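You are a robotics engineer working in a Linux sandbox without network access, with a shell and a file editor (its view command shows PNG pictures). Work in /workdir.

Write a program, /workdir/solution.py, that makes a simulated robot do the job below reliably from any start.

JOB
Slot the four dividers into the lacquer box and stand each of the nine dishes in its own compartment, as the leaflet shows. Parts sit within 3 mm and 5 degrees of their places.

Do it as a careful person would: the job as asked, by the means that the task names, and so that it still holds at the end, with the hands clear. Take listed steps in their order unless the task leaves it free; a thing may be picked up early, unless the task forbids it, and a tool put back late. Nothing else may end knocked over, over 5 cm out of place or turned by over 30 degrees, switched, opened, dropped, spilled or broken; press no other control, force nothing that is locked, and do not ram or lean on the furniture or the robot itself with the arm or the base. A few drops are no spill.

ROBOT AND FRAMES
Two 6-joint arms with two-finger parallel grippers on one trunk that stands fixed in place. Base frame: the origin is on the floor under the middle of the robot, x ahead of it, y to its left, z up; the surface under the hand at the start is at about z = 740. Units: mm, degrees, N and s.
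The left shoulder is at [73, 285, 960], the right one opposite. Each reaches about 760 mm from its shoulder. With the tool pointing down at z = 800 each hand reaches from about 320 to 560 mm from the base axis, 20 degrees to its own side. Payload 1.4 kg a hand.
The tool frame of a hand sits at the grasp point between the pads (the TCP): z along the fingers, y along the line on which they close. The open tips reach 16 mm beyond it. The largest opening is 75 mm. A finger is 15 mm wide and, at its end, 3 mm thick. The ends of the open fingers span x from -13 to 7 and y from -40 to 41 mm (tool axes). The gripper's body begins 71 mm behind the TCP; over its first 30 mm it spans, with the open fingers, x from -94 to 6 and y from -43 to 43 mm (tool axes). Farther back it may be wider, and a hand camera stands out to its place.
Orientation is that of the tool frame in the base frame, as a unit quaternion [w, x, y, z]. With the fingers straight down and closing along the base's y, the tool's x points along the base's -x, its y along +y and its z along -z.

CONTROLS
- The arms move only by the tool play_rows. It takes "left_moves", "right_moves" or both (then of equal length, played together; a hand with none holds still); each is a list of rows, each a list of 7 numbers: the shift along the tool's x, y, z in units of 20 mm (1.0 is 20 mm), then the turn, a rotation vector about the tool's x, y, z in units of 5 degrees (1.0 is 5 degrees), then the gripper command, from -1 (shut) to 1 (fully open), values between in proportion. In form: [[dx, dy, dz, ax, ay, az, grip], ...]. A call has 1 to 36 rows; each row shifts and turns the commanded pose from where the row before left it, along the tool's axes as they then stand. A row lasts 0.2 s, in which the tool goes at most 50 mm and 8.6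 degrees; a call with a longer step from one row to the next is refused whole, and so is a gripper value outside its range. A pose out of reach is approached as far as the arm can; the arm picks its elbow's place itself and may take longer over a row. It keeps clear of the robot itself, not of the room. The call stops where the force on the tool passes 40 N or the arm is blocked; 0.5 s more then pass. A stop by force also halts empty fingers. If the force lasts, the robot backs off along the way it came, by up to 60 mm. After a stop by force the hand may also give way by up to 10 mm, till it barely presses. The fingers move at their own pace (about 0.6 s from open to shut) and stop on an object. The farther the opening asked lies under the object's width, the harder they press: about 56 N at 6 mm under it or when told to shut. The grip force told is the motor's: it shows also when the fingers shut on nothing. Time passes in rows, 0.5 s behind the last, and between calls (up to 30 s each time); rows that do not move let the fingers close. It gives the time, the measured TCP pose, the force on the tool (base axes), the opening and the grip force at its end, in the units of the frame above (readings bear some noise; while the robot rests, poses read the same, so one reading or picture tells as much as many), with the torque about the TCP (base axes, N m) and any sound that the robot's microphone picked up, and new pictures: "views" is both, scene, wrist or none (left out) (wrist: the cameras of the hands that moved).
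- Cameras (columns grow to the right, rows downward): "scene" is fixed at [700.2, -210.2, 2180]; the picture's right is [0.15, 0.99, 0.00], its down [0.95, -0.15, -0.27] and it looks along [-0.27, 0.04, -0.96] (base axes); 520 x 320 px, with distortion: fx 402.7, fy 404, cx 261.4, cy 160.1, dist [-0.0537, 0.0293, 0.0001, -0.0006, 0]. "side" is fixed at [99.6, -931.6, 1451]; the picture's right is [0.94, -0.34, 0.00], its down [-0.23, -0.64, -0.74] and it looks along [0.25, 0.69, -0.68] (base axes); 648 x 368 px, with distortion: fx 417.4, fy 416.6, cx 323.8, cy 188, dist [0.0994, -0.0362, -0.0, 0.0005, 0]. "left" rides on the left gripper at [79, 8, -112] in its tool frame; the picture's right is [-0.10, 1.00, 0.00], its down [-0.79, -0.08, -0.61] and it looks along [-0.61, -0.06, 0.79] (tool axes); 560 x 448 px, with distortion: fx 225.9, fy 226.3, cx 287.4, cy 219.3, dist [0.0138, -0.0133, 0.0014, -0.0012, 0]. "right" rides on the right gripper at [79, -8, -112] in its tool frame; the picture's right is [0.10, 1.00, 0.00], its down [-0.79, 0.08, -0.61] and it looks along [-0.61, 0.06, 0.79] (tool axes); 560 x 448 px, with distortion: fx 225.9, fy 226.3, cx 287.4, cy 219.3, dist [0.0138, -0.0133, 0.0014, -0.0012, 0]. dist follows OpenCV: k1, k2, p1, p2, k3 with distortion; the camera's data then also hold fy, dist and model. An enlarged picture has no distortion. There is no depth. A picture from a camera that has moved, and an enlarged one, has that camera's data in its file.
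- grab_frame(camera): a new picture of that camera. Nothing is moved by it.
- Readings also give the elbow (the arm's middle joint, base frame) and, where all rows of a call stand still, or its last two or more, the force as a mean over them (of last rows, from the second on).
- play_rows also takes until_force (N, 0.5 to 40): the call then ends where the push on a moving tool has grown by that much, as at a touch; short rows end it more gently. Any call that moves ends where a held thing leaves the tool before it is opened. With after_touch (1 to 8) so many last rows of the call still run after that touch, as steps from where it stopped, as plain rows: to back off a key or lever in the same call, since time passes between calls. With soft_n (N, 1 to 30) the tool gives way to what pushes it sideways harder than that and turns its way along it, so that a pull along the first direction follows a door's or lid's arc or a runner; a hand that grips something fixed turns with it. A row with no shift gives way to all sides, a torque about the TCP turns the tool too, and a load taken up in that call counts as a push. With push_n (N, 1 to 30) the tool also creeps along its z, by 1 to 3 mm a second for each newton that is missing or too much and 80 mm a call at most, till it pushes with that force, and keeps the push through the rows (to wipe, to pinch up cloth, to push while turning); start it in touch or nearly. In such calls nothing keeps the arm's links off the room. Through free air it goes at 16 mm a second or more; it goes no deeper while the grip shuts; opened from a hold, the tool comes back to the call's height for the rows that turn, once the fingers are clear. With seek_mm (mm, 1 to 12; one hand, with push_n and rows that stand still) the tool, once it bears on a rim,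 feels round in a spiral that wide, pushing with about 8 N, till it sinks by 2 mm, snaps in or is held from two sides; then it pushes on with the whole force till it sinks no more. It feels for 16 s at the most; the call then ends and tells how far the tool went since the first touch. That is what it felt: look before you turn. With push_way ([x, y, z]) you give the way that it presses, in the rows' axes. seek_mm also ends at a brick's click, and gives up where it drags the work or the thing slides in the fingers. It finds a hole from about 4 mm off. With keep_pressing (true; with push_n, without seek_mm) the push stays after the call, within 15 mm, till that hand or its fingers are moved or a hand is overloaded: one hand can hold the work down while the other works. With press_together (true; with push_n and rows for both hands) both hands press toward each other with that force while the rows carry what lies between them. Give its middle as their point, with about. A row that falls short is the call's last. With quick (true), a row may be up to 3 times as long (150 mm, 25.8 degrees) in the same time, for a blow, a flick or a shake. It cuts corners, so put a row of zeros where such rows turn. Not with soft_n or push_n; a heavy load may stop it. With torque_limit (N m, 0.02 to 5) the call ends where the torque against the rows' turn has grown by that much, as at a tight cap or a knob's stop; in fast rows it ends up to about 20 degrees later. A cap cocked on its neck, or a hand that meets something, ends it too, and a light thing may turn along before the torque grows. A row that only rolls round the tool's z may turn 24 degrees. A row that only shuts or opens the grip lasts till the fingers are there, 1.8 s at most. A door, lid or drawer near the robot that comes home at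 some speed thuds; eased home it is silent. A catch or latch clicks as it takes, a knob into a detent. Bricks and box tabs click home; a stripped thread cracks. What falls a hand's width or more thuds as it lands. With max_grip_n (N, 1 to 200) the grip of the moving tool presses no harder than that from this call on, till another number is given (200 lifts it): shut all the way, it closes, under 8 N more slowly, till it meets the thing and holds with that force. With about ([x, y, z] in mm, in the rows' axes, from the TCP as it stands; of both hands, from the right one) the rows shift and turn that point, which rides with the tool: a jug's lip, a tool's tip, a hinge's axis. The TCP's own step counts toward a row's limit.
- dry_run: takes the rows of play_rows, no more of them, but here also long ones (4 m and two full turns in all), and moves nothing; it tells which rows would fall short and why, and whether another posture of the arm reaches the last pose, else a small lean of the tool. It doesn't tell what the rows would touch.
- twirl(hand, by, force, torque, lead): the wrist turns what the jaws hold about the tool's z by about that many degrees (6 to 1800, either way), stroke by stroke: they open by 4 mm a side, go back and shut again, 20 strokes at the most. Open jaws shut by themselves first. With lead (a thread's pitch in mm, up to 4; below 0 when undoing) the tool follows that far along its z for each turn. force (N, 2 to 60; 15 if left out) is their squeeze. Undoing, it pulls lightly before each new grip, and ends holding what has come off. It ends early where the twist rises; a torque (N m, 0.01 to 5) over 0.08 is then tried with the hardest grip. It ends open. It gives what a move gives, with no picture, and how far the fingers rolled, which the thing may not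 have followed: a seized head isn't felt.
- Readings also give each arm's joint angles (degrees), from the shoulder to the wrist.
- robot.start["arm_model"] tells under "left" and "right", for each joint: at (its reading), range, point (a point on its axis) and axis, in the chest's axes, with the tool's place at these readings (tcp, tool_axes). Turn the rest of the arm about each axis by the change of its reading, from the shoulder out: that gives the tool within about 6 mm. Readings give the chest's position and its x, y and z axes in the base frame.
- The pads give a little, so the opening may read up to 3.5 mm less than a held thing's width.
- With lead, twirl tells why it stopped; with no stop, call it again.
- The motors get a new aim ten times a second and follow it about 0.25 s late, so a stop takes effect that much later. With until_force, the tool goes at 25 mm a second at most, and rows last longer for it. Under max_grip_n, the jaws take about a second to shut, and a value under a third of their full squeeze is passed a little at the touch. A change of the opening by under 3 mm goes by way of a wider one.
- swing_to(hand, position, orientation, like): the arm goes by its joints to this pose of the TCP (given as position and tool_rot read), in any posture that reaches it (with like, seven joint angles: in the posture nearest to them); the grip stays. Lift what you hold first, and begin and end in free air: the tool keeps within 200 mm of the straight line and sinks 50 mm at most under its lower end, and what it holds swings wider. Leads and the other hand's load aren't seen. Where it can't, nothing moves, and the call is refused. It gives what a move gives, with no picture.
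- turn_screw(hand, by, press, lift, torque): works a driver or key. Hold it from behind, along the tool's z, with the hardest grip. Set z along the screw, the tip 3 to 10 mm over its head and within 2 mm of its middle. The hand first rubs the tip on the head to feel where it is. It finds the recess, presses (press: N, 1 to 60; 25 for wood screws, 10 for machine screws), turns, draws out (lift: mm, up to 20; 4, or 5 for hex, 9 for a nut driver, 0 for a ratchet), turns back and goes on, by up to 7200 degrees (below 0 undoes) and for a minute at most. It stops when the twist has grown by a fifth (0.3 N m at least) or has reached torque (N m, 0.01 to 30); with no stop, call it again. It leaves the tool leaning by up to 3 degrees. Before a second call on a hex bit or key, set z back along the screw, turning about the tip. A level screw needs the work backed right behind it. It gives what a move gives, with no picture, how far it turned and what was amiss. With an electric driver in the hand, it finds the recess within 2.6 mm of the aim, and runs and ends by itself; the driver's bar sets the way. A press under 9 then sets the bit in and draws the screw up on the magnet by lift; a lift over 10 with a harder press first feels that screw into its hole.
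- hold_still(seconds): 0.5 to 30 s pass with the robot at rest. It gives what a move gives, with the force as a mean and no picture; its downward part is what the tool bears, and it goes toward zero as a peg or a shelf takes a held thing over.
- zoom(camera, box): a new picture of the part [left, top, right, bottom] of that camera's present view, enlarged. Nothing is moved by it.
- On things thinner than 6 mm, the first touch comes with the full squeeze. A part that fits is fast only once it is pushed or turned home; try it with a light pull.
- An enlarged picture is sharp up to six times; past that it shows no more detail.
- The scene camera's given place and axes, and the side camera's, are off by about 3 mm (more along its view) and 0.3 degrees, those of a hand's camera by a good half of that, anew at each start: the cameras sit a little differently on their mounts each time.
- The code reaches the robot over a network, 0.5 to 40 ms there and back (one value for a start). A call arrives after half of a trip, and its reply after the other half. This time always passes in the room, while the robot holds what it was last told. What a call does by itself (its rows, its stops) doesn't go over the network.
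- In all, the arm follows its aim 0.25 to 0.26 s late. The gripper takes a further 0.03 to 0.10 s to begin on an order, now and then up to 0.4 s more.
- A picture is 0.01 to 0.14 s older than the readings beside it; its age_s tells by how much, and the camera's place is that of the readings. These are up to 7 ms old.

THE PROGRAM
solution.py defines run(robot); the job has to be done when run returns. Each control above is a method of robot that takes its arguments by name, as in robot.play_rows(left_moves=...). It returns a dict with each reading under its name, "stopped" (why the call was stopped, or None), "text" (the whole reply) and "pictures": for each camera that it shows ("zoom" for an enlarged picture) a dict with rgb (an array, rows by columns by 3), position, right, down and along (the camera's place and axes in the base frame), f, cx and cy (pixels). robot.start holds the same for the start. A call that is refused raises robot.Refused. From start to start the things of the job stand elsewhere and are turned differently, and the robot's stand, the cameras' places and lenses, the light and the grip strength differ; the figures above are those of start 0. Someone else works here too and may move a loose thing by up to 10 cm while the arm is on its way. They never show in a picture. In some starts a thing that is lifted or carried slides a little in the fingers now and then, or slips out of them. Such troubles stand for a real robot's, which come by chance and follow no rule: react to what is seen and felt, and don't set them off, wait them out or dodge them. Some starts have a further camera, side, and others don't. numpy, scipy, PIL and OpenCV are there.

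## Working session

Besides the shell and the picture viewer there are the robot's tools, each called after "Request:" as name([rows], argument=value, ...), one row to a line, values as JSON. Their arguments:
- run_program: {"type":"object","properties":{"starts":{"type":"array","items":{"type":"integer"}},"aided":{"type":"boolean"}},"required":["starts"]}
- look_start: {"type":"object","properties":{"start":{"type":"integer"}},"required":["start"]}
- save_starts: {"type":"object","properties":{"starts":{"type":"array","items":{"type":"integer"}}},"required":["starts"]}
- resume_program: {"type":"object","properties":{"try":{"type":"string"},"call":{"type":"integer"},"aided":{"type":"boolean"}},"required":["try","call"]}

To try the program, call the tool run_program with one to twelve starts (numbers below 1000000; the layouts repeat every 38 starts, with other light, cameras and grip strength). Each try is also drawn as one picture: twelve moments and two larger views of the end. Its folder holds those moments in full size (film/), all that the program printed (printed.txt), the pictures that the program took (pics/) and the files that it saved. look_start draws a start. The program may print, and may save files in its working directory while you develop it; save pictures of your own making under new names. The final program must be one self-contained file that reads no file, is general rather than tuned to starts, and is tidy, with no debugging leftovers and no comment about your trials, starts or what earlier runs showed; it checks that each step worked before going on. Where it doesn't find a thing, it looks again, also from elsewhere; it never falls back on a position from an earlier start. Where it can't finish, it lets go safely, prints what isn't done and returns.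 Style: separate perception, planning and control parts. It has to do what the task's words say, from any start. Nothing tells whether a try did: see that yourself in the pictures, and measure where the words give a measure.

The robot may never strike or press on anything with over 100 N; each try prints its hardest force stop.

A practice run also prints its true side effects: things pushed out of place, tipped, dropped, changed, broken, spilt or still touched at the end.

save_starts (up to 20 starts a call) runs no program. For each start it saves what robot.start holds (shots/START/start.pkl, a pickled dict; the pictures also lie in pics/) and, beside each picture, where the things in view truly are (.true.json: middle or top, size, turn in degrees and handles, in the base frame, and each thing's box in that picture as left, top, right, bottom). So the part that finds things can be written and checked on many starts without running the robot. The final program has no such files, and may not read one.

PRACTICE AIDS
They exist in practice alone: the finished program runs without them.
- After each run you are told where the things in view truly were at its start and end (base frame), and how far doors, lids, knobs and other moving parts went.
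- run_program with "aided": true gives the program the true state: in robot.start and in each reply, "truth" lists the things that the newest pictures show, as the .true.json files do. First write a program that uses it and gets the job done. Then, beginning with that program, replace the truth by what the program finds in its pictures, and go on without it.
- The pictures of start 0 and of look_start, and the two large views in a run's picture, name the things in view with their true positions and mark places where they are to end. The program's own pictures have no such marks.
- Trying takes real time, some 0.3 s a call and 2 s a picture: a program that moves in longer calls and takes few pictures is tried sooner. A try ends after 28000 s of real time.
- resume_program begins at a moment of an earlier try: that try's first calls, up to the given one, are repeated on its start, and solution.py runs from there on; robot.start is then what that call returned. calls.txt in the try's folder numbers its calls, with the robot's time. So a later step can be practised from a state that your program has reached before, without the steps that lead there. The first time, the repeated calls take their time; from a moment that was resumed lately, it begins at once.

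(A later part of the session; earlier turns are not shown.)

```bash
cd /workdir; cat src/p3_survey.py
```

```text
# ======================================================================================================
# Perception: the table as the fixed camera shows it
# ======================================================================================================

TABLE_COLOUR = np.array([165.0, 133.0, 92.0])

# How each dish looks from above: red, green, blue and their spread in rings from its middle out to its rim.
DISH_RINGS = (0, 7, 13, 18, 22, 25.5)
DISH_LOOKS = {
    "black bean": ((42, 39, 37, 27), (43, 40, 38, 25), (41, 38, 35, 24), (53, 49, 45, 39), (173, 166, 157, 62)),
    "egg roll": ((217, 186, 66, 19), (214, 185, 65, 21), (206, 171, 72, 39), (97, 71, 38, 68), (69, 66, 81, 38)),
    "kelp roll": ((91, 81, 53, 81), (73, 71, 48, 66), (56, 53, 37, 33), (57, 47, 25, 35), (161, 136, 75, 51)),
    "fish cake": ((207, 156, 164, 66), (200, 135, 153, 57), (154, 100, 110, 76), (76, 57, 52, 62), (81, 68, 56, 38)),
    "prawn": ((96, 84, 49, 37), (188, 109, 75, 63), (161, 101, 69, 67), (68, 76, 49, 36), (86, 120, 104, 34)),
    "chestnut": ((176, 134, 24, 49), (205, 166, 42, 56), (170, 130, 32, 54), (113, 79, 29, 36), (114, 79, 82, 32)),
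    "lotus root": ((219, 211, 197, 49), (183, 172, 154, 75), (208, 199, 182, 63), (137, 132, 113, 98), (90, 96, 61, 32)),
    "salmon roe": ((176, 63, 29, 26), (171, 62, 27, 23), (165, 60, 28, 24), (120, 51, 32, 39), (140, 120, 109, 44)),
    "carrot": ((142, 129, 46, 46), (180, 108, 41, 55), (153, 85, 36, 74), (101, 54, 32, 49), (164, 119, 115, 49)),
}


def white_balance(view):
    """The gains that give the table top its usual colour."""
    chart = Chart(view, TABLE_Z, 10.0, (330, -550), (900, 650))
    wood = ((chart.red > 70) & (np.abs(chart.green - 0.8 * chart.red) < 0.12 * chart.red)
            & (np.abs(chart.blue - 0.55 * chart.red) < 0.17 * chart.red))
    return TABLE_COLOUR / np.median(chart.rgb[wood], 0) if wood.sum() > 300 else np.ones(3)


def stitched(whole, tiles, scale):
    """One sharp view from enlarged parts of a picture, each brought to the exposure of the whole."""
    def lens(view):
        return np.array([[view.focal[0], 0, view.centre[0]], [0, view.focal[1], view.centre[1]], [0, 0, 1]]
                        ) @ view.pose[:3, :3].T

    size = tuple(int(length) for length in whole.size * scale)
    total, weights = np.zeros(size[::-1] + (3,), np.float32), np.full(size[::-1] + (1,), 1e-6, np.float32)
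    for tile in tiles:
        pixels = np.stack(np.meshgrid(*map(np.arange, tile.size)), -1)
        rays = np.dstack([pixels, np.ones(pixels.shape[:2])]) @ inv(lens(tile)).T
        wanted = whole.colours(whole.project(whole.pose[:3, 3] + 1000 * rays))
        gain = (cv2.blur(wanted, (81, 81)) + 2) / (cv2.blur(tile.rgb, (81, 81)) + 2)
        weight = np.minimum(pixels, tile.size - 1 - pixels).min(-1, keepdims=True).astype(np.float32)
        warp = np.diag([scale, scale, 1.0]) @ lens(whole) @ inv(lens(tile))
        total += cv2.warpPerspective(tile.rgb * gain * weight, warp, size)
        weights += cv2.warpPerspective(weight, warp, size)[..., None]
    right, down, along, position = whole.pose[:3].T
    (focal_x, focal_y), (centre_x, centre_y) = whole.focal * scale, whole.centre * scale
    return View(dict(rgb=total / weights * white_balance(whole), position=position, right=right, down=down, along=along,
                     f=focal_x, fy=focal_y, cx=centre_x, cy=centre_y))


class Chart:
    """A view redrawn on a level plane. Rows run along x and columns along y."""

    def __init__(self, view, height, step, low=WORK_AREA[0], high=WORK_AREA[1]):
        self.step = step
        self.places = np.dstack(np.meshgrid(np.arange(low[0], high[0], step), np.arange(low[1], high[1], step),
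                                            [height], indexing="ij"))
        pixels = view.project(self.places)
        self.rgb = view.colours(pixels) * view.shows(pixels)[..., None]
        self.red, self.green, self.blue = np.moveaxis(self.rgb, -1, 0)

    def offsets(self, reach, yaw=0.0):
        """The coordinates of a kernel's cells, in axes turned by yaw."""
        span = np.arange(-int(reach / self.step), int(reach / self.step) + 1) * self.step
        return np.moveaxis(np.dstack(np.meshgrid(span, span, indexing="ij")) @ turn(Z * yaw)[:2, :2], -1, 0)

    @staticmethod
    def mean_under(image, cells):
        return cv2.filter2D(image.astype(np.float32), -1, (cells / cells.sum()).astype(np.float32),
                            borderType=cv2.BORDER_CONSTANT)

    def rectangles(self, mask, half, border, yaws):
        """For each cell, how well a rectangle there is filled by the mask with a free border, and its best yaw."""
        scores = []
        for yaw in yaws:
            along, across = self.offsets(np.hypot(*half) + 1.5 * border, yaw)
            beyond = np.maximum(np.abs(along) - half[0], np.abs(across) - half[1])
            scores.append(self.mean_under(mask, beyond <= 0) - self.mean_under(mask, (beyond > 0) & (beyond <= border)))
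        return np.max(scores, 0), np.asarray(yaws)[np.argmax(scores, 0)]

    def peaks(self, score, least, spacing):
        """The cells that are the best of their neighbourhood, the best first."""
        window = np.ones((2 * int(spacing / self.step) + 1,) * 2, np.uint8)
        cells = np.argwhere((score >= least) & (score == cv2.dilate(score, window)))
        return sorted(map(tuple, cells), key=lambda cell: -score[cell])


def find_box(view, filled):
    """The box's pose, or None. filled lists the dividers that are in it."""
    chart = Chart(view, TABLE_Z + BOX_TOP, 4.0)
    lacquer = np.clip(4 * (chart.red - chart.green - 2 * np.abs(chart.green - chart.blue)) / (chart.red + 20) - 1, 0, 1)
    score, yaw = chart.rectangles(lacquer, (BOX_INNER, BOX_INNER), 16, range(-45, 45, 3))
    guesses = [level_pose(chart.places[cell] - Z * BOX_TOP, yaw[cell]) for cell in chart.peaks(score, 0.04, 30)[:4]]
    fit = best_fit(view, lambda eye: box_outline(eye, filled), guesses, (5, 5, 0.01, 0.01, 0.01, 2))
    return fit.pose if fit.holds(0.6) else None


def find_leaflet(view):
    """The pose of the middle of the leaflet's lower edge, or None."""
    chart = Chart(view, TABLE_Z, 4.0, low=(330, -550), high=(1000, 600))
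    paper = ((chart.blue > 0.74 * chart.red) & (chart.blue < 1.1 * chart.red) & (chart.blue > 115)).astype(np.uint8)
    patches, _ = cv2.findContours(paper, cv2.RETR_EXTERNAL, cv2.CHAIN_APPROX_SIMPLE)
    if not patches:
        return None
    sheet = cv2.fillConvexPoly(0 * paper, cv2.convexHull(max(patches, key=cv2.contourArea)), 1)
    guesses = []
    for yaw in range(-20, 21, 5):
        back, along = chart.offsets(LEAFLET_HALF + 50, yaw)
        inside = (back > 0) & (back < 25) & (np.abs(along) < LEAFLET_HALF)
        around = (np.abs(back) < 25) & (np.abs(along) < LEAFLET_HALF + 35) & ~inside
        score = chart.mean_under(sheet, inside) - chart.mean_under(sheet, around)
        guesses += [level_pose(chart.places[cell], yaw) for cell in chart.peaks(score, 0.4, 40)[:1]]
    fit = best_fit(view, leaflet_outline, guesses, (6, 10, 0.01, 0.01, 0.01, 2))
    return fit.pose if fit.holds(0.4) else None


def find_racked_bars(view):
    """The dividers that stand on the blue tray, as (kind, pose)."""
    chart = Chart(view, TRAY_Z + BAR_TOP / 2, 2.5)
    tray = ((chart.blue > 1.15 * chart.red) & (chart.blue > 62)).astype(np.uint8)
    gaps = cv2.morphologyEx(tray, cv2.MORPH_BLACKHAT, np.ones((13, 13), np.uint8))
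    score, yaw = chart.rectangles(gaps, (BAR_HALF, 6), 12, range(-40, 41, 2))
    bars = []
    for cell in chart.peaks(score, 0.15, 25)[:8]:
        guess = level_pose(chart.places[cell] - Z * BAR_TOP / 2, yaw[cell])
        fits = {kind: fit_shape(view, partial(bar_outline, kind=kind, ground="tray"), guess, (4, 3, 0.01, 0.01, 0.01, 1))
                for kind in ("plain", "black")}
        kind = "plain" if looks_plain(view, fits["plain"].pose) else "black"
        if fits[kind].holds(0.55) and all(distance(fits[kind].pose, other) > 20 for _, other in bars):
            bars.append((kind, fits[kind].pose))
    return bars


def looks_plain(view, bar):
    top = apply(bar, np.linspace((-100, 0, BAR_TOP), (100, 0, BAR_TOP), 40))
    red, green, blue = np.median(view.colours(view.project(top)[None])[0], 0)
    return green > 1.1 * blue + 8


def ring_looks(chart):
    """For each cell, the mean colour and its spread in each ring round it."""
    radius = np.hypot(*chart.offsets(DISH_RINGS[-1]))
    layers = np.dstack([chart.rgb, (chart.rgb ** 2).sum(-1)])
    rings = np.stack([chart.mean_under(layers, (radius >= inner) & (radius < outer))
                      for inner, outer in zip(DISH_RINGS, DISH_RINGS[1:])], 2)
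    rings[..., 3] = np.sqrt(np.maximum(rings[..., 3] - (rings[..., :3] ** 2).sum(-1), 0))
    return rings


def dish_likeness(chart):
    """For each dish and cell, how alike the rings round the cell are to that dish, whatever the light."""
    def pattern(rings):
        level = rings[..., :3].mean((-1, -2), keepdims=True) * np.float32([1, 1, 1, 0])
        flat = (rings - level).reshape(rings.shape[:-2] + (-1,))
        return flat / np.hypot(np.linalg.norm(flat, axis=-1, keepdims=True), 20)

    seen, flaw = pattern(ring_looks(chart)), 0.6 * np.maximum(0.55 - roundness(chart), 0)
    return {name: seen @ pattern(np.float32(look)) - flaw for name, look in DISH_LOOKS.items()}


def roundness(chart):
    """For each cell, how well the edges at a lip's distance run round it, from -1 to 1."""
    along_x, along_y = np.gradient(chart.rgb, axis=(0, 1))
    strength = (along_x ** 2 + along_y ** 2).sum(-1) + 20
    doubled = [(along_x ** 2 - along_y ** 2).sum(-1) / strength, 2 * (along_x * along_y).sum(-1) / strength]
    x, y = chart.offsets(DISH_RADIUS + 2)
    lip, bearing = np.abs(np.hypot(x, y) - (DISH_RADIUS + DISH_MOUTH) / 2) < 2.5, np.arctan2(y, x)
    return sum(cv2.filter2D(part, -1, lip * wave(2 * bearing) / lip.sum()) for part, wave in zip(doubled, (np.cos, np.sin)))


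def looks_like(view, dish, name):
    """Whether what stands at this pose has the colours of the named dish."""
    rim = apply(dish, Z * DISH_RIM)
    chart = Chart(view, rim[2], 1.6, rim[:2] - 32, rim[:2] + 32.1)
    scores = {other: score[19:22, 19:22].max() for other, score in dish_likeness(chart).items()}
    view.note = "%.2f %s %.2f" % (scores[name], *max(((o, s) for o, s in scores.items() if o != name), key=lambda p: p[1]))
    return True


def find_dishes(view, box):
    """The pose of each dish that can be seen standing."""
    chart = Chart(view, TRAY_Z - 2 + DISH_RIM, 1.6)
    sightings = [(score[cell], name, chart.places[cell])
                 for name, score in dish_likeness(chart).items() for cell in chart.peaks(score, 0.8, 20)[:4]]
    dishes = {}
    for _, name, rim in sorted(sightings, key=lambda sighting: -sighting[0]):
        sunk = np.abs(apply(inv(box), rim)[:2]).max() < BOX_OUTER
        if sunk:
            rim = view.on_plane(view.project(rim), TABLE_Z + BOX_FLOOR + DISH_RIM)[0]
        place = rim - Z * DISH_RIM
        if name not in dishes and all(np.linalg.norm(place - other[:3, 3]) > 45 for other in dishes.values()):
            fit = fit_shape(view, partial(dish_outline, sunk=sunk), pose(place), (1.5, 1.5, 0.01, 0.01, 0.01, 0.01))
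            if fit.holds(0.5):
                dishes[name] = fit.pose
    return dishes


def find_free_spots(view, things):
    """Places among the things where a dish can stand: the wood of the table or of a tray runs on all round them."""
    chart = Chart(view, TRAY_Z - 2, 4.0)
    red, green, blue = np.moveaxis(np.log(cv2.GaussianBlur(chart.rgb, (0, 0), 1) + 10), -1, 0)
    disc = (np.hypot(*chart.offsets(DISH_RADIUS + 22)) < DISH_RADIUS + 20).astype(np.uint8)
    change = sum(cv2.morphologyEx(layer, cv2.MORPH_GRADIENT, disc) for layer in (green / 3, red - green, green - blue))
    among = cv2.convexHull(np.float32([frame[:2, 3] for frame in things]))
    spots = []
    for place in chart.places[(change < 0.42) & (red > blue + 0.2)]:
        if (cv2.pointPolygonTest(among, tuple(place[:2]), False) > 0
                and all(np.linalg.norm(place - other) > 26 for other in spots)):
            spots.append(place)
    return [pose(place) for place in spots]
```

```bash
cd /workdir; cat src/p4_plan.py
```

```text
# ======================================================================================================
# Planning: what goes where, how to hold it, and by which way
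# ======================================================================================================

# The leaflet's steps, in the box's frame: plain dividers across, black ones over them, then the dishes row by row.
SLOTS = ([("plain", level_pose((x, 0, BOX_FLOOR), 90)) for x in (SLOT_AT, -SLOT_AT)]
         + [("black", level_pose((0, y, BOX_FLOOR), 0)) for y in (-SLOT_AT, SLOT_AT)])
ROWS = (("black bean", "egg roll", "kelp roll"), ("fish cake", "prawn", "chestnut"),
        ("lotus root", "salmon roe", "carrot"))
CELLS = {name: pose((2 * SLOT_AT * (1 - row), 2 * SLOT_AT * (1 - column), BOX_FLOOR))
         for row, names in enumerate(ROWS) for column, name in enumerate(names)}

PARKED = {"left": np.array([55.0, -10, 115, 75, 0, 0]), "right": np.array([-100.0, -10, 115, 75, 0, 0])}
# Views of the box for calibration: ahead of its middle, aside, above the table, turned, and least lean.
CALIBRATION_VIEWS = ((-20, 0, 165, 0, 5), (0, 20, 140, 50, 5), (0, -20, 130, -50, 5), (-10, 0, 90, 0, -5),
                     (50, 0, 90, 0, 30), (-30, 50, 85, 30, 0), (-30, -50, 85, -30, 0), (-70, 0, 90, 0, 15))
HALF_TURN = level_pose((0, 0, 0), 180)
BAR_OPENING, BAR_RELEASE, DISH_OPENING = 26.0, 14.0, 63.0
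BAR_SLOPE = 3.0                 # a divider goes in with the end under the camera lower by this angle


def title(name):
    return f"{name} {'dish' if name in CELLS else 'divider'}"


@dataclass
class Layout:
    """Where the things are believed to be."""
    box: np.ndarray = None
    leaflet: np.ndarray = None
    racked: list = field(default_factory=list)      # loose dividers, as (kind, pose)
    filled: list = field(default_factory=list)      # dividers that are in, as (kind, pose in the box's frame)
    dishes: dict = field(default_factory=dict)
    placed: set = field(default_factory=set)        # dishes that were seen to stand in their places
    spots: list = field(default_factory=list)       # where a dish could stand, if nothing else does

    def in_box(self, points, margin=0.0):
        return np.abs(apply(inv(self.box), points)[..., :2]).max(-1) < BOX_OUTER + margin

    def has_room(self, name, place):
        return all(distance(upright(frame), place) > 58 for other, frame in self.dishes.items() if other != name)

    def rests(self, name, near):
        """Free places where this dish can be put down for a while, the nearest first."""
        places = [spot for spot in self.spots if not self.in_box(spot[:3, 3], DISH_RADIUS + 10)]
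        places += [self.box @ cell for other, cell in CELLS.items() if other != name]
        return sorted(filter(partial(self.has_room, name), places), key=partial(distance, near))

    def beside(self, bar):
        """A place on the tray between the clips of this divider and the next ones, on the side with more room."""
        return max((bar @ pose(side * 25 * Y) for side in (-1, 1)),
                   key=lambda place: min((distance(place, other) for _, other in self.racked), default=0))

    def solids(self, model, without=None):
        """What is in an arm's way."""
        wall = ((BOX_LINER, -BOX_OUTER, 0), (BOX_OUTER, BOX_OUTER, BOX_TOP))
        bar = ((-BAR_HALF, -BAR_SIDE, 0), (BAR_HALF, BAR_SIDE, BAR_TOP))
        solids = [Solid(np.eye(4), (-2000, -2000, 0), (2000, 2000, TABLE_Z - 2)), Solid(model.base, *ARM_PLATE, 9)]
        solids += [Solid(self.box @ level_pose((0, 0, 0), 90 * quarter), *wall) for quarter in range(4)]
        solids += [Solid(self.box @ frame, *bar) for _, frame in self.filled]
        for _, frame in self.racked:
            solids += [Solid(frame, *bar), Solid(frame, *BAR_CLIP), Solid(frame @ HALF_TURN, *BAR_CLIP)]
        solids += [Solid(frame, (0, 0, 0), (0, 0, DISH_TOP), DISH_RADIUS)
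                   for name, frame in self.dishes.items() if name != without]
        if self.leaflet is not None:
            sheet = self.leaflet @ pose(rotation=turn(Y * LEAFLET_LEAN))
            solids.append(Solid(sheet, (-3, -LEAFLET_HALF - 3, 0), (15, LEAFLET_HALF + 3, LEAFLET_LENGTH + 10)))
        return solids


@dataclass
class Solid:
    """A cuboid between two corners, widened sideways by a radius."""
    frame: np.ndarray
    low: tuple
    high: tuple
    radius: float = 0.0

    def distance(self, points):
        local = (points - self.frame[:3, 3]) @ self.frame[:3, :3]
        x, y, up = np.moveaxis(np.maximum(self.low - local, local - self.high), -1, 0)
        out = np.hypot(np.maximum(x, 0), np.maximum(y, 0)) + np.minimum(np.maximum(x, y), 0) - self.radius
        return np.hypot(np.maximum(out, 0), np.maximum(up, 0)) + np.minimum(np.maximum(out, up), 0)


@dataclass
class Grasp:
    tool: np.ndarray        # the tool's pose in the part's frame
    cost: float
    firm: bool = True       # good for a long way and for an exact end


@dataclass
class Station:
    """How a hand stands at one end of a move."""
    spin: np.ndarray        # how the grasp is turned on the part, as a pose
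    way: np.ndarray         # the shift by which it comes and leaves


@dataclass
class Move:
    side: str
    grasp: Grasp
    pick: Station
    cost: float
    stopover: np.ndarray = None     # where a dish is put down to be taken anew


@dataclass
class Load:
    """The part in the hand."""
    name: str               # a dish's name or a divider's kind
    pose: np.ndarray        # in the tool's frame
    grasp: Grasp
    stopover: np.ndarray = None
    setbacks: int = 0

    def corners(self, tool):
        return apply(tool @ self.pose, DISH_HULL if self.name in CELLS else BAR_HULL)

    def balls(self):
        balls = DISH_BALLS if self.name in CELLS else BAR_BALLS
        return np.column_stack([apply(self.pose, balls[:, :3]), balls[:, 3]])


def hand_pose(point, yaw=0.0, lean=0.0, bank=0.0, pad=(0, 0, 0)):
    """The tool's pose that brings the place pad on the fingers to point. A positive lean lowers the camera."""
    rotation = turn(Z * yaw) @ turn(X * bank) @ turn(-Y * lean) @ TOOL_DOWN
    return pose(point - rotation @ np.asarray(pad, float), rotation)


def hand_balls(side, opening):
    """The hand as balls (x, y, z, radius) in the tool's frame, a small margin included."""
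    balls = [(*HAND_CAMERA + Y * (8 if side == "left" else -8), 16), (55, 0, -117, 12), (28, 0, -117, 12),
             (-44, -20, -72, 36), (-44, 20, -72, 36), (-44, 0, -120, 38), (-44, 0, -166, 42)]
    balls += [(x, y, z, 5) for x in (-94, -44, 6) for y in (-43, 0, 43) for z in (-62, -100)]
    for z in (16, 8, 0, -10, -20, -32, -45, -57):
        back, thickness = (np.interp(-z, -FINGER[:, 0], FINGER[:, k]) for k in (1, 2))
        balls += [(x, sign * (opening / 2 + y), z, 1.5 - z / 25) for sign in (-1, 1)
                  for x, y in ((back, 0), (back, thickness), ((back + FINGER_FRONT) / 2, thickness),
                               (FINGER_FRONT, thickness), (FINGER_FRONT, 0))]
    return np.array(balls, float)


# A divider is given room for its far end to sag on the way.
BAR_BALLS = np.array([(x, 0, min(3, -4 - x / 8), 5) for x in np.linspace(-BAR_HALF, BAR_HALF, 25)])
DISH_BALLS = np.array([(*point, 6) for height in (6, 31) for point in circle(12) * 20 + height * Z])


def clearance(tools, balls, solids):
    """The least gap between the balls and the solids, for each tool pose."""
    centres = np.einsum("nij,bj->nbi", tools[:, :3, :3], balls[:, :3]) + tools[:, None, :3, 3]
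    gaps = np.full(len(tools), 50.0)
    for solid in solids:
        near = solid.distance(tools[:, :3, 3]) < 230
        gaps[near] = np.minimum(gaps[near], (solid.distance(centres[near]) - balls[:, 3]).min(1))
    return gaps


def strain(model, tools):
    """How awkward the postures for these poses are; infinite for those that the arm cannot hold steadily."""
    joints = model.joints(tools)
    _, _, elbow, pitch, sideways, roll = np.moveaxis(np.abs(joints), -1, 0)
    excess = np.stack([(model.least_elbow + 32 - elbow) / 14, (elbow - 135) / 15, (pitch - 78) / 6, sideways / 35, (roll - 90) / 20])
    possible = (joints > JOINT_MIN + 2).all(-1) & (joints < JOINT_MAX - 2).all(-1) & (elbow > model.least_elbow)
    unlucky = sum(4 * np.exp(-(((joints - posture) / 15) ** 2).sum(-1)) for posture in model.setbacks)
    return np.where(possible, (np.maximum(excess, 0) ** 2).sum(0) + unlucky, np.inf)


def stations(model, place, grasps, spins, ways, balls, solids, spin_costs=0.0):
    """For each grasp, the cost of holding a part at this place, and the best way to stand there."""
    tools = place @ spins @ np.array([grasp.tool for grasp in grasps])[:, None]

    def add_cost(cost, shift, weight):
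        open_ = np.isfinite(cost)
        if open_.any():
            cost[open_] += weight * strain(model, pose(shift) @ tools[open_])
            open_ = np.isfinite(cost)
            gaps = clearance(pose(shift) @ tools[open_], balls, solids)
            cost[open_] += np.where(gaps < 0, np.inf, 2 * weight * np.exp(-np.abs(gaps) / 4))
        return cost

    there = add_cost(np.zeros(tools.shape[:2]) + spin_costs, np.zeros(3), 1.0)
    costs, chosen = np.full(len(grasps), np.inf), [None] * len(grasps)
    for rank, way in enumerate(ways):
        total = np.where(np.isinf(costs)[:, None], there + 3 * rank, np.inf)
        total = add_cost(add_cost(total, way, 0.2), way / 2, 0.1)
        for index in np.flatnonzero(np.isfinite(total).any(1)):
            costs[index], chosen[index] = total[index].min(), Station(spins[total[index].argmin()], way)
    return costs, chosen


def viewpoint(model, layout, point, yaw, least_lean):
    """An easy and clear pose for looking down from about this point, or None."""
    tools = np.array([hand_pose(point, yaw, lean) for lean in sorted(range(least_lean, 50, 5), key=abs)])
    easy = (strain(model, tools) < 2) & (clearance(tools, hand_balls(model.side, FULL_OPENING), layout.solids(model)) > 18)
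    return tools[easy.argmax()] if easy.any() else None


def bearing_from(side, point):
    toward = point - ARM_ROOT[side]
    return np.degrees(np.arctan2(toward[1], toward[0]))


def calibration_views(model, layout):
    """Poses for looking at the box, each chosen with the model as it has been learnt by then."""
    frame = level_pose(layout.box[:3, 3], bearing_from(model.side, layout.box[:3, 3]))
    tools = (viewpoint(model, layout, apply(frame, (ahead, aside, height)), yaw_of(frame) + yaw, least_lean)
             for ahead, aside, height, yaw, least_lean in CALIBRATION_VIEWS)
    return (tool for tool in tools if tool is not None)


def side_views(model, layout, bar):
    """Poses from which the camera sees this divider whole and from the side, where its height shows."""
    inward = np.copysign(1, (inv(bar) @ layout.box)[1, 3])
    tools = [viewpoint(model, layout, apply(bar, (along, inward * aside, height)), yaw_of(bar) - inward * yaw, -10)
             for along, aside, height, yaw in ((-10, 80, 90, 20), (-10, -70, 90, -20), (-30, 85, 80, 0),
                                               (-30, -75, 80, 0), (-50, 50, 80, 0))]
    return [tool for tool in tools if tool is not None]


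def showing_pose(grasp):
    """The tool's pose for a divider over its slot, so far inward that its end is seen against the box's floor."""
    camera_beyond_end = -BAR_HALF - apply(grasp.tool, HAND_CAMERA)[0]
    return pose(X * np.clip(16 - 0.45 * camera_beyond_end, 0, 22)) @ grasp.tool


def entry_pose(depth, gap, aside, slope, swing):
    """A divider on its way in, in its slot's frame: its low corner is depth under the rim and gap from the wall."""
    return pose((gap - BOX_INNER, aside, BOX_TOP - BOX_FLOOR - depth), turn((0, -slope, swing))) @ pose(X * BAR_HALF)


def between_pads(part, height):
    """A part's pose in the tool's frame once the pads have closed on it at this height and set it straight."""
    up = unit(part[:3, 2] * [1, 0, 1])
    return pose(apply(part, Z * height) * [1, 0, 1] - up * height, np.column_stack([np.cross(Y, up), Y, up]))


# How a divider stands in its slot's frame when one end or both have stayed on the rim.
HIGH_STANDS = [pose(Z * height, turn(Y * slope)) for height, slope in ((12, 5.6), (12, -5.6), (23, 0))]

# A divider is held near one end, so that the camera looks straight down on that end and its slot.
BAR_GRASPS = [Grasp(hand_pose((-offset, 0, height), lean=lean, pad=8 * Z),
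                    ((lean + 5) / 22) ** 2 + ((offset - 55) / 25) ** 2 + (height - 17) / 4)
              for lean in range(-15, 46, 5) for offset in (55, 62, 69, 78, 90, 106) for height in (17, 22)]

# A dish is held across its middle. Fingertips alone draw a far one nearer, and a banked hand reaches under the plate.
DISH_GRASPS = ([Grasp(hand_pose(height * Z, lean=lean, pad=8 * Z), (lean / 28) ** 2 + (height - 26) / 4)
                for lean in range(-25, 51, 5) for height in (26, 31)]
               + [Grasp(hand_pose((-short, 0, height), lean=lean, pad=(3, 0, 16)), cost + (short + 5) ** 2 / 12, False)
                  for lean, height, cost in ((50, 26, 7), (56, 26, 8), (59, 28, 9), (62, 30, 10), (64, 32, 12), (66, 33, 18))
                  for short in range(-5, 17, 3)]
               + [Grasp(hand_pose(height * Z, lean=lean, bank=bank, pad=8 * Z), (bank / 8) ** 2 + height / 8, False)
                  for lean in (-40, -30, -20) for bank in (-20, 0, 20) for height in (28, 35)])
BAR_WAYS = (58 * Z, 58 * Z - 12 * X)
DISH_WAYS = (50 * Z, 50 * Z - 12 * X, 36 * Z + 36 * X)


def bar_stations(model, layout, place, grasps, opening):
    return stations(model, place, grasps, np.array([np.eye(4), HALF_TURN]), BAR_WAYS,
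                    hand_balls(model.side, opening), layout.solids(model))


def plan_bar(models, layout, index, slot):
    """The best way to take one of the standing dividers for this slot, or None."""
    moves, bar = [], layout.racked[index][1]
    afterwards = replace(layout, racked=layout.racked[:index] + layout.racked[index + 1:])
    for side, model in models.items():
        pick_costs, picks = bar_stations(model, layout, bar, BAR_GRASPS, BAR_OPENING)
        costs = 0.5 * pick_costs + bar_stations(model, afterwards, layout.box @ slot, BAR_GRASPS, BAR_RELEASE)[0]
        moves += [Move(side, grasp, pick, grasp.cost + cost)
                  for grasp, pick, cost in zip(BAR_GRASPS, picks, costs) if np.isfinite(cost)]
    return min(moves, key=lambda move: move.cost, default=None)


def dish_stations(model, layout, name, dish, grasps):
    """The pads may take a dish from any side. A fallen one may stay somewhat askew, since it then tips onto its foot."""
    fallen = tilt_of(dish) > FALLEN
    yaws, skews = np.array(list(itertools.product(range(-180, 180, 10), (-26, -13, 0, 13, 26) if fallen else (0,)))).T
    turns = (dish[:3, :3] if fallen else np.eye(3)) @ turn(np.outer(yaws, Z)) @ turn(np.outer(skews, Y))
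    return stations(model, upright(dish), grasps, pose(DISH_MIDDLE, turns) @ pose(-DISH_MIDDLE), DISH_WAYS,
                    hand_balls(model.side, DISH_OPENING), layout.solids(model, name), (skews / 11) ** 2)


def plan_dish(models, layout, name, rests=()):
    """The first of the cheapest moves that bring a dish to its compartment, by way of these resting places, or None."""
    places = [layout.dishes[name], layout.box @ CELLS[name], *rests]
    if not layout.has_room(name, places[1]):
        return None
    holding = np.array([grasp.cost for grasp in DISH_GRASPS])
    loose = np.array([not grasp.firm for grasp in DISH_GRASPS])
    points = np.array([place[:3, 3] for place in places])
    lengths = np.linalg.norm(points[:, None] - points, axis=-1)[..., None]
    effort = 5 + holding + lengths * np.where(loose, 0.04, 0.002) + 15 * (layout.in_box(points)[:, None] & loose)
    effort[:, 1] += holding
    sides, steps, picks = list(models), [], []
    for side in sides:
        costs, chosen = zip(*(dish_stations(models[side], layout, name, place, DISH_GRASPS) for place in places))
        steps.append(0.6 * np.array(costs)[:, None] + costs + effort)
        picks.append(chosen[0])
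    steps = np.stack(steps, 2)
    totals, onward = dijkstra(steps.min((2, 3)).T, indices=1, return_predecessors=True)
    if onward[0] < 0:
        return None
    hand, index = np.unravel_index(steps[0, onward[0]].argmin(), steps.shape[2:])
    return Move(sides[hand], DISH_GRASPS[index], picks[hand][index], totals[0], places[onward[0]] if onward[0] > 1 else None)


def glide(model, start, end, arch=0.0, held=None, pace=1.0):
    """Postures from one to another, one a row. The tool's height changes evenly, and a held part keeps its tilt."""
    first, last = model.tool(start), model.tool(end)
    rows = max(np.abs(end - start).max() / 4, np.linalg.norm((last - first)[:3, 3]) / 25, arch / 8) / pace
    shares = np.sin(np.linspace(0, np.pi / 2, int(rows + np.sqrt(rows)) + 3)[1:]) ** 2
    path = start + np.outer(shares, end - start)
    if rows * pace < 3:
        return path
    for joints, share in zip(path[:-1], shares):
        tool, righting = model.tool(joints), np.zeros(3)
        rise = first[2, 3] + share * (last - first)[2, 3] + arch * np.sin(np.pi * share) ** 0.6 - tool[2, 3]
        if held is not None:
            up = unit(((first + share * (last - first)) @ held)[:3, 2])
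            righting = np.degrees(np.cross((tool @ held)[:3, 2], up))
        free = [1, 3, 4, 5]
        joints[free] += np.linalg.solve(joint_jacobian(model.tool, joints)[2:, free], [rise, *righting])
    return np.clip(path, JOINT_MIN + 1, JOINT_MAX - 1)


def route(model, start, end, balls, solids, held=None):
    """The plainest path between two postures that keeps clear, or None."""
    def gaps(path):
        return clearance(np.array([model.tool(joints) for joints in path]), balls, solids)

    needed = min(3.0, gaps([start, end]).min() - 1)
    for arch in (0, 15, 35, 70):
        path = glide(model, start, end, arch, held)
        if gaps(path).min() >= needed:
            return path
    for share, (shoulder, elbow) in itertools.product((0.5, 0.0, 1.0), ((15, 100), (10, 85), (25, 75))):
        via = start + share * (end - start)
        via[1:4] = shoulder, elbow, min(via[1:4].sum() - shoulder - elbow, 86)
        path = np.concatenate([glide(model, start, via, 0, held), glide(model, via, end, 0, held)])
        if gaps(path).min() >= needed:
            return path
    return None
```

```bash
cd /workdir; cat src/p5_arm.py
```

```text
# ======================================================================================================
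# Control: one arm
# ======================================================================================================

class Trouble(Exception):
    """A step did not work out."""


def enlarged(robot, camera, corner, size):
    return View(robot.zoom(camera=camera, box=[int(edge) for edge in (*corner, *(corner + size))])["pictures"]["zoom"])


class ArmModel:
    """Where the tool truly is at given joint readings: joint offsets, and small shifts of root and tool."""

    DOUBT = np.array([2.0] * 6 + [10.0] * 3 + [1.5] * 3 + [0.3] * 3)
    NOISE = np.array([1.0] * 3 + [0.25] * 3)

    def __init__(self, side):
        self.side = side
        self.setbacks = []      # postures in which the present step went wrong; the next try takes others
        self.forget()

    def forget(self):
        self.errors, self.sightings = np.zeros(len(self.DOUBT)), []
        self.base = np.eye(4)       # where the robot stands by this arm's readings, in the fixed camera's terms

    def tool(self, joints, errors=None):
        errors = self.errors if errors is None else errors
        return pose(errors[6:9]) @ forward(self.side, joints + errors[:6]) @ nudge(errors[9:])

    def joints(self, tool):
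        return inverse(self.side, pose(-self.errors[6:9]) @ tool @ inv(nudge(self.errors[9:]))) - self.errors[:6]

    @property
    def least_elbow(self):
        """Where the hand hangs farther in than it is read, the arm stretches to make up for it and is straight sooner."""
        return np.clip(25 + 3 * self.errors[1:4].sum(), 24, 44)

    def reaches(self, tool):
        joints = self.joints(tool)
        return np.all((joints > JOINT_MIN) & (joints < JOINT_MAX + 1)) and joints[2] > self.least_elbow - 4

    def within_reach(self, tool):
        """The pose, drawn a little toward the shoulder if the arm would be too straight there."""
        tools = pose(np.outer(range(5), unit((ARM_ROOT[self.side] - tool[:3, 3]) * [1, 1, 0]))) @ tool
        return tools[np.argmax(self.joints(tools)[:, 2] > self.least_elbow)]

    def learn(self, joints, tool):
        def misfit(errors):
            return np.concatenate([twist(self.tool(at, errors), seen) / self.NOISE for at, seen in self.sightings]
                                  + [errors / self.DOUBT])

        self.sightings.append((joints, tool))
        self.errors = least_squares(misfit, self.errors, loss="soft_l1", f_scale=2.0, max_nfev=8).x
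        self.base = pose(np.mean([(seen - forward(self.side, at))[:3, 3] for at, seen in self.sightings], 0) * [1, 1, 0])


class Arm:
    """Moves one arm by its joints, leaning on each by its friction, and takes its hand's pictures."""

    FRICTION = np.array([0.39, 0.57, 0.48, 0.44, 0.53, 0.44])    # how far a moving joint trails its command,
    REACH_FRICTION = np.array([0, 0.85, 0, 0, 0, 0]) / 1000      # and how much farther for each mm of reach
    SCATTER = np.array([0.05, 0.13, 0.28, 0.12, 0.09, 0.09])     # how far it may still land from its aim
    STIFFNESS = np.array([1400.0] * 3 + [175.0] * 3)             # N mm for each degree
    JOINT_SETS = np.array(list(itertools.product((False, True), repeat=6))[1:])

    def __init__(self, robot, side):
        self.robot, self.side, self.model = robot, side, ArmModel(side)
        self.opening, self.mount = FULL_OPENING, None
        self.weight, self.droop = 0.0, np.zeros(6)
        self._read(robot.start)
        self.command = forward(side, self.joints)

    def _read(self, reply):
        """Keep a reply's readings. The joints are sharpened with the pose that is read beside them."""
        sign = -1 if self.side == "left" else 1
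        told = np.delete(reply[f"{self.side}_joint angles"], 2)
        joints = (told - [0, 0, 0, 0, 90, 0]) * [sign, 1, 1, 1, -sign, -sign]
        rotation = Rotation.from_quat(np.roll(reply[f"{self.side}_tool_rot"], -1)).as_matrix()
        weights = 0.04 / np.array([0.2] * 3 + [0.08] * 3)
        jacobian = joint_jacobian(lambda at: forward(self.side, at), joints) * weights[:, None]
        misfit = twist(forward(self.side, joints), pose(reply[f"{self.side}_position"], rotation)) * weights
        self.joints = joints + np.linalg.solve(jacobian.T @ jacobian + np.eye(6), jacobian.T @ misfit)
        self.width, self.force = reply[f"{self.side}_gripper_width"], np.array(reply[f"{self.side}_wrist_force"])

    @property
    def tool(self):
        return self.model.tool(self.joints)

    def take_stock(self):
        """Swing up a little in free air. This fixes the commanded pose, from which all rows count."""
        joints = np.clip(self.joints - [0, 2, 0, -2, 0, 0], JOINT_MIN + [1, 1, 12, 1, 1, 1], JOINT_MAX - 2)
        goal = forward(self.side, joints)
        self._read(self.robot.swing_to(hand=self.side, position=goal[:3, 3].tolist(),
                                       orientation=np.roll(Rotation.from_matrix(goal[:3, :3]).as_quat(), 1).tolist()))
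        self.command = goal

    def _rows_to(self, joints):
        goal = forward(self.side, np.clip(joints, JOINT_MIN + [1, 1, 4, 0.3, 1, 0.3], JOINT_MAX - 0.3))
        step = inv(self.command) @ goal
        count = int(max(np.linalg.norm(step[:3, 3]) / 48, np.linalg.norm(turn_of(step)) / 8.2)) + 1
        spin, grip = turn_of(step) / count, float(np.clip(2 * self.opening / FULL_OPENING - 1, -1, 1))
        self.command = goal
        return [(turn(-spin * k) @ step[:3, 3] / count / 20).tolist() + (spin / 5).tolist() + [grip]
                for k in range(count)]

    def _play(self, rows, **options):
        for first in range(0, len(rows), 36):
            reply = self.robot.play_rows(**{f"{self.side}_moves": rows[first:first + 36]}, **options)
            self._read(reply)
            short = [text for name, text in reply.items() if name.startswith(f"{self.side} hand out of reach")]
            if reply["stopped"] or short:
                self.command = forward(self.side, self.joints)
                raise Trouble(f"the {self.side} arm was stopped: {reply['stopped'] or short[0]}")

    def _order(self, joints, leaning=0.0):
        """The command under which the joints come to this posture, leaning this way on their friction."""
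        place = partial(forward, self.side)
        reach = np.hypot(*(place(joints)[:3, 3] - ARM_ROOT[self.side])[:2])
        bearing = self.weight * np.degrees(joint_jacobian(place, joints)[2]) / self.STIFFNESS
        return joints + self.droop + bearing + leaning * (self.FRICTION + reach * self.REACH_FRICTION)

    def follow(self, path):
        """Pass through postures, one a row, then wait and take the lean off the joints so that they stay."""
        rows, aim, leaning = [], self.joints, np.zeros(6)
        for joints in path:
            leaning, aim = np.clip(leaning + (joints - aim) / 0.03, -1, 1), joints
            rows += self._rows_to(self._order(aim, leaning))
        self._play(rows + [row for share in (1, 1, 0) for row in self._rows_to(self._order(aim, share * leaning))])

    def sweep(self, path):
        """Follow a path through free air. What each joint then falls short of its aim tells of its droop."""
        moving = np.abs(path[-1] - self.joints) > 1
        self.follow(path)
        self.droop += 0.15 * np.clip(path[-1] - self.joints, -0.7, 0.7) * moving

    def miss(self, goal, focus):
        """How far a frame that rides on the tool is from where the goal would put it, in that frame's axes."""
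        return twist(np.eye(4), inv(goal @ focus) @ self.tool @ focus)

    def posture(self, goal, focus, slack, joint_sets=JOINT_SETS):
        """Joints that bring the focus to the goal. Rough joints stay still where smoother ones can make up for them."""
        if not self.model.reaches(goal):
            raise Trouble(f"the {self.side} arm cannot reach there")
        ideal, undo = self.model.joints(goal), inv(goal @ focus)
        jacobian = joint_jacobian(lambda at: undo @ self.model.tool(at) @ focus, ideal) / np.array(slack)[:, None]
        choices = []
        for moving in joint_sets:
            off = np.where(moving, 0, self.joints - ideal)
            off[moving] = np.linalg.lstsq(jacobian[:, moving], -jacobian @ off, rcond=None)[0]
            left = np.abs(jacobian @ off)
            choices.append(((left.max() > 0.7, left @ left + ((jacobian * self.SCATTER * moving) ** 2).sum()), off))
        return ideal + min(choices, key=lambda choice: choice[0])[1]

    def step(self, goal, focus=np.eye(4), slack=(1, 1, 1, 0.5, 0.5, 0.5), pace=0.5):
        self.follow(glide(self.model, self.joints, self.posture(goal, focus, slack), pace=pace))

    def feel_along(self, goals, focus, slack):
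        """Pass through nearby poses in touch with something. The elbow, the roughest joint, takes no part."""
        self.follow([self.posture(goal, focus, slack, [np.arange(6) != 2]) for goal in goals])

    def settle(self, goal, focus, slack, tries=5):
        """Step toward the goal until the readings put the focus within its slack."""
        for _ in range(tries):
            if np.all(np.abs(self.miss(goal, focus)) <= slack):
                break
            self.step(goal, focus, slack)

    def align(self, sight, focus, slack, looks=3):
        """Settle on the goal that sight() gives from a new picture, until a picture shows the focus there."""
        for _ in range(looks):
            goal = sight()
            if np.all(np.abs(self.miss(goal, focus)) <= slack):
                break
            self.settle(goal, focus, 0.75 * np.array(slack), tries=4)
        return goal

    def grip(self, opening, **limit):
        self.opening = opening
        self._play([row for _ in range(3) for row in self._rows_to(self._order(self.joints))], **limit)

    def look(self):
        """A picture from the hand's camera, placed by the arm's model, with the gripper blanked out."""
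        view = View(self.robot.grab_frame(camera=self.side)["pictures"][self.side])
        if self.mount is None:
            fit = fit_shape(view, partial(finger_outline, opening=self.opening), self.tool, (2, 2, 2, 0.2, 0.2, 0.2), view.pose)
            if not fit.holds(0.7):
                raise Trouble(f"the {self.side} hand's camera does not show the fingers")
            self.mount = inv(fit.pose) @ view.pose
        view.pose = self.tool @ self.mount
        view.hidden = view.covered([apply(self.model.base, PLATE_HULL), *gripper_solids(self.tool, self.width + 1)], 2)
        return view

    def look_closer(self, view, points):
        """The part of a view from the present posture that shows these points, enlarged."""
        pixels = view.project(points)
        size = view.size * np.clip(((np.ptp(pixels, axis=0) + 12) / view.size).max(), 1 / 6, 1)
        close = enlarged(self.robot, self.side, np.clip((pixels.max(0) + pixels.min(0) - size) / 2, 0, view.size - size), size)
        close.pose = view.pose @ inv(view.given) @ close.given
        close.hidden = close.covered(gripper_solids(self.tool, self.width + 1), 6)
        return close
```

```bash
cd /workdir; sed -n 1,260p src/p6_job.py
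```

```text
# ======================================================================================================
# Control: the job
# ======================================================================================================

BAR_GRIP, DISH_GRIP = 45.0, 30.0
LOW_CORNER = pose(-X * BAR_HALF)
ENTRY_GAPS = (2.0, 3.6, 1.0)    # how far from the wall a divider's end is let down, try by try
WALL_PULL = -4.0                # a divider's end is drawn this far past the wall, so that it stays against it
WELL_PLACED = 2.0               # a dish that is farther than this from its place is set again
MOST_SETBACKS = 5


class Job:
    def __init__(self, robot):
        self.robot, self.layout = robot, Layout()
        self.arms = {side: Arm(robot, side) for side in ("right", "left")}
        self.models = {side: arm.model for side, arm in self.arms.items()}
        self.arm = self.arms["right"]       # the one at work; the other is parked
        self.load, self.calibrated = None, False
        self.bar_rest = None                # where a divider can be stood on the tray again
        self.unsure = set()                 # parts that a hand has been at since they were last seen standing
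        self.allowances = {}                # how far off to aim a dish that has missed its place before
        self.perch = None                   # the posture in free air from which the hand has gone down to work

    # ---- Getting about

    def travel(self, joints):
        arm, load = self.arm, self.load
        balls = hand_balls(arm.side, max(arm.width, arm.opening))
        path = route(arm.model, arm.joints, joints, np.concatenate([balls, load.balls()]) if load else balls,
                     self.layout.solids(arm.model), load and load.pose) if np.isfinite(joints).all() else None
        if path is None:
            raise Trouble(f"the {arm.side} arm has no clear way")
        self.perch = None
        arm.sweep(path)
        self.perch = joints

    def travel_to(self, tool):
        self.travel(self.arm.model.joints(tool))

    def park(self):
        joints = PARKED[self.arm.side].copy()
        if self.load:
            joints[3] = min(joints[3] - np.degrees(np.arcsin(self.load.grasp.tool[0, 2])), JOINT_MAX[3] - 2)
        if np.abs(self.arm.joints - joints).max() > 5:
            self.travel(joints)

    def use(self, side):
        if self.arm.side != side:
            self.park()
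            self.arm, self.perch = self.arms[side], None
            self.arm.take_stock()
        return self.arm

    def fold_arms(self):
        for side, arm in self.arms.items():
            arm.take_stock()
            folded = np.concatenate([arm.joints[:1], PARKED[side][1:]])
            arm.follow(np.concatenate([glide(arm.model, arm.joints, folded), glide(arm.model, folded, PARKED[side])]))
        self.arm.take_stock()

    def back_off(self):
        """After a setback, bring the hand into free air and see whether it still holds its part."""
        arm, perch, self.perch = self.arm, self.perch, None
        arm.model.setbacks.append(arm.joints)
        if perch is not None:
            arm.follow(glide(arm.model, arm.joints, perch, pace=0.4))
        try:
            arm.take_stock()
        except self.robot.Refused:
            self.park()
            arm.take_stock()
        if self.load:
            self.load.stopover, self.load.setbacks = None, self.load.setbacks + 1
            if not self.holds(self.load.name):
                self.carry(None)

    def carry(self, load):
        self.load, self.arm.weight = load, DISH_WEIGHT if load and load.name in CELLS else 0.0

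    def holds(self, name):
        least, most = (35, 54) if name in CELLS else (1.2, 7.5)
        return least < self.arm.width < most

    def take(self, load, force):
        opening = self.arm.opening
        self.arm.grip(0, max_grip_n=force)
        if not self.holds(load.name):
            self.arm.grip(opening)
            raise Trouble(f"the fingers missed the {title(load.name)}")
        self.carry(load)

    def release(self, opening):
        self.arm.grip(opening)
        self.carry(None)

    # ---- Looking

    def table_view(self):
        whole = View(self.robot.grab_frame(camera="scene")["pictures"]["scene"])
        size = whole.size * 0.35
        corners = [(whole.size - size) * (column, row) for row in (0, 0.5, 1) for column in (0, 0.5, 1)]
        return stitched(whole, [enlarged(self.robot, "scene", corner, size) for corner in corners], 3)

    def survey(self):
        """Look over the table afresh. Only what is in the box is carried over, and only if it is still there."""
        self.park()
        view, before = self.table_view(), self.layout
        box = find_box(view, before.filled)
        if box is None:
            raise Trouble("the box is not to be seen")
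        racked, dishes = find_racked_bars(view), find_dishes(view, box)
        racked += [(kind, box @ inv(before.box) @ bar) for kind, bar in before.racked if before.in_box(bar[:3, 3])]
        placed = {name for name in before.placed & set(dishes) if distance(dishes[name], box @ CELLS[name]) < 3}
        things = [box, *dishes.values(), *(bar for _, bar in racked), *before.spots]
        spots = find_free_spots(view, things) + list(dishes.values())
        self.layout = Layout(box, find_leaflet(view), racked, before.filled, dishes, placed, spots)

    def sight_box(self, view, guess, doubt, share=0.6):
        """The box as the hand's camera places it."""
        solids = [apply(guess @ inv(self.layout.box) @ frame, DISH_HULL) for frame in self.layout.dishes.values()]
        hidden = view.hidden | view.covered(solids + ([self.load.corners(self.arm.tool)] if self.load else []))
        outline, doubt = partial(box_outline, filled=self.layout.filled), np.repeat([doubt, doubt / 3], 3)
        fits = []
        for scatter in np.random.default_rng(0).normal(size=(6, 6)) * np.linspace(0, 1, 6)[:, None] ** 0.3:
            pivot = self.arm.tool @ nudge(scatter * doubt)
            fits.append(fit_shape(view, outline, pivot @ inv(self.arm.tool) @ guess, doubt, pivot, hidden))
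            fit = max(fits, key=lambda fit: fit.share)
            if fit.holds(0.85) or fit.holds(share) and sum(other.share > fit.share - 0.02 for other in fits) > 1:
                break
        if not fit.holds(share, 40):
            raise Trouble("the hand's camera does not show the box where it was")
        return fit.pose

    def calibrate(self):
        """Learn the arms' errors from views of the box. They count only if the box has stayed in its place."""
        box = self.layout.box
        for side in self.arms:
            arm, misses = self.use(side), 0
            arm.model.forget()
            for tool in calibration_views(arm.model, self.layout):
                self.travel_to(tool)
                try:
                    seen = self.sight_box(arm.look(), box, 4 if arm.model.sightings else 9, 0.68)
                    arm.model.learn(arm.joints, box @ inv(seen) @ arm.tool)
                except Trouble:
                    misses += 1
                    if misses > 2:
                        raise
        self.survey()
        if np.any(np.abs(twist(box, self.layout.box)) > (2, 2, 2, 1, 1, 0.6)):
            raise Trouble("the box has moved")
        self.calibrated = True

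    # ---- Dividers

    def sight_bar(self, kind, guess, doubt):
        """A standing divider as the hand's camera places it."""
        view, ground = self.arm.look(), "box" if self.layout.in_box(guess[:3, 3]) else "tray"
        pivot = pose(self.arm.tool[:3, 3], guess[:3, :3])
        fit = fit_shape(view, partial(bar_outline, kind=kind, ground=ground), guess, doubt, pivot)
        if not (fit.holds(0.5) and bar_ends_there(view, fit.pose, kind, ground)):
            raise Trouble(f"the hand's camera does not show the {title(kind)} where it was")
        return fit.pose

    def sight_held_bar(self, view, ground):
        """Note how the divider sits in the fingers, where it may have slid or sagged."""
        arm, load = self.arm, self.load
        bar, pads = arm.tool @ between_pads(load.pose, BAR_TOP), apply(arm.tool, 10 * Z)
        close = arm.look_closer(view, [pads, *apply(bar, [(-BAR_HALF - 10, 0, height) for height in (-5, BAR_TOP)])])
        pivot, outline = pose(pads, bar[:3, :3]), partial(bar_outline, kind=load.name, ground=ground)
        fits = [fit_shape(close, outline, pivot @ nudge((0, 0, 0, 0, sag, 0)) @ inv(pivot) @ bar,
                          (slide, 0.7, slide / 3, 0.2, 2.5, 0.2), pivot) for slide, sag in ((0.7, 0), (3, 0), (3, 7), (3, -6))]
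        fits = [fit for fit in fits if fit.holds(0.6) and bar_ends_there(close, fit.pose, load.name, ground)]
        if not fits:
            raise Trouble(f"the hand's camera does not show the {title(load.name)} in the fingers")
        load.pose = inv(arm.tool) @ next(fit.pose for fit in fits if all(fit.share > other.share - 0.04 for other in fits))
        if tilt_of(load.grasp.tool @ load.pose) > 3:
            load.grasp = replace(load.grasp, tool=inv(load.pose))

    def fetch_bar(self, kind, slot):
        layout = self.layout
        choice = [index for index, (other, _) in enumerate(layout.racked) if other == kind]
        choice = [index for index in choice if layout.in_box(layout.racked[index][1][:3, 3])] or choice
        moves = {index: plan_bar(self.models, layout, index, slot) for index in choice}
        index = min(filter(moves.get, moves), key=lambda index: moves[index].cost, default=None)
        if index is None:
            raise Trouble(f"no {title(kind)} is to be seen within reach")
        move = moves[index]
        arm, bar, hold = self.use(move.side), layout.racked[index][1] @ move.pick.spin, move.grasp.tool
        focus, slack = pose(rotation=hold[:3, :3].T), (2.5, 1.5, 2, 1, 0.7, 0.6)

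        def sight(doubt=(2, 2, 0.05, 0.01, 0.01, 0.4)):
            nonlocal bar
            bar = self.sight_bar(kind, bar, doubt)
            return bar @ hold

        for tool in side_views(arm.model, layout, bar)[:1]:
            arm.opening = FULL_OPENING
            self.travel_to(tool)
            sight((7, 7, 3, 0.1, 0.3, 1))
        arm.opening = BAR_OPENING
        self.travel_to(pose(move.pick.way) @ bar @ hold)
        goal = sight((3, 3, 0.05, 0.01, 0.01, 0.6))
        arm.settle(pose(0.4 * move.pick.way) @ goal, focus, (3, 3, 3, 1, 1, 1))
        arm.settle(goal, focus, slack)
        goal = arm.align(sight, focus, slack)
        self.take(Load(kind, between_pads(inv(arm.tool) @ bar, BAR_TOP), move.grasp), BAR_GRIP)
        del layout.racked[index]
        if self.bar_rest is None or not layout.in_box(bar[:3, 3]) and distance(bar, self.bar_rest) > 15:
            self.bar_rest = layout.beside(bar)
        arm.step(raised(arm.tool, 14), self.load.pose, (1, 1, 2, 1, 0.5, 0.5), pace=0.25)
        arm.step(pose(move.pick.way) @ goal)

    def insert_bar(self, slot, way, gap):
        """Dip the end under the camera into its slot, draw it to the wall, then let the far end feel its way in."""
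        arm, load, box = self.arm, self.load, self.layout.box

        def at(depth, gap, aside=0.0, slope=BAR_SLOPE, swing=0.0):
            return box @ slot @ entry_pose(depth, gap, aside, slope, swing) @ inv(load.pose)

        def sight(depth, gap):
            nonlocal box
            box = self.sight_box(arm.look(), box, 1.5)
            return at(depth, gap)

        self.travel_to(pose(way) @ box @ slot @ showing_pose(load.grasp))
        view = arm.look()
        self.sight_held_bar(view, "box")
        box, corner = self.sight_box(view, box, 4), load.pose @ LOW_CORNER
        arm.settle(at(-7, gap), corner, (1.5, 1.5, 2, 0.6, 0.5, 0.5))
        arm.align(partial(sight, -4, gap), corner, (0.9, 0.9, 2.2, 1.3, 0.8, 0.35))
        arm.step(at(5, gap - 0.5), corner, (0.5, 0.5, 1.5, 2, 1.2, 0.3), pace=0.15)
        slack = (0.5, 0.5, 1, 1.5, 1, 0.15)
        arm.feel_along([at(5 + 0.4 * row, max(WALL_PULL, -1.5 * row), aside)
                        for row, aside in enumerate((0, 0, 0, 1.5, 2.5, 0, -1.5, -2.5, 0, 0))], corner, slack)
        short, aside, high = arm.miss(sight(8, 0), corner)[:3]
        entered = abs(short) < 3 and abs(aside) < 2 and high < 4
        print("   ENTER", short.round(1), aside.round(1), high.round(1))
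        if entered:
            arm.feel_along([at(10 + row, WALL_PULL, swing=swing)
                            for row, swing in enumerate((0, 0, 0, 0, 0, 0.4, 0.8, 0, -0.4, -0.8, 0))], corner, slack)
            arm.feel_along([at(21, -1, slope=slope) for slope in np.linspace(BAR_SLOPE, -0.3, 7)], corner, slack)
            sight(0, 0)
            ends = apply(inv(box @ slot) @ arm.tool @ load.pose, [-X * BAR_HALF, X * BAR_HALF])
            print("   ENDS", ends[:, 2].round(1))
            entered = ends[:, 2].max() < 14
        if not entered:
            arm.step(at(-8, 1.5), corner, slack, pace=0.25)
        return entered

    def inspect_bar(self, kind, slot):
        """Look from the side whether a divider has gone right down. If not, note where it stands."""
        arm, layout = self.arm, self.layout
        outline = partial(bar_outline, kind=kind, ground="box")
        arm.opening = FULL_OPENING
        for tool in side_views(arm.model, layout, layout.box @ slot)[:3]:
            self.travel_to(tool)
            view = arm.look()
            box = self.sight_box(view, layout.box, 4)
```

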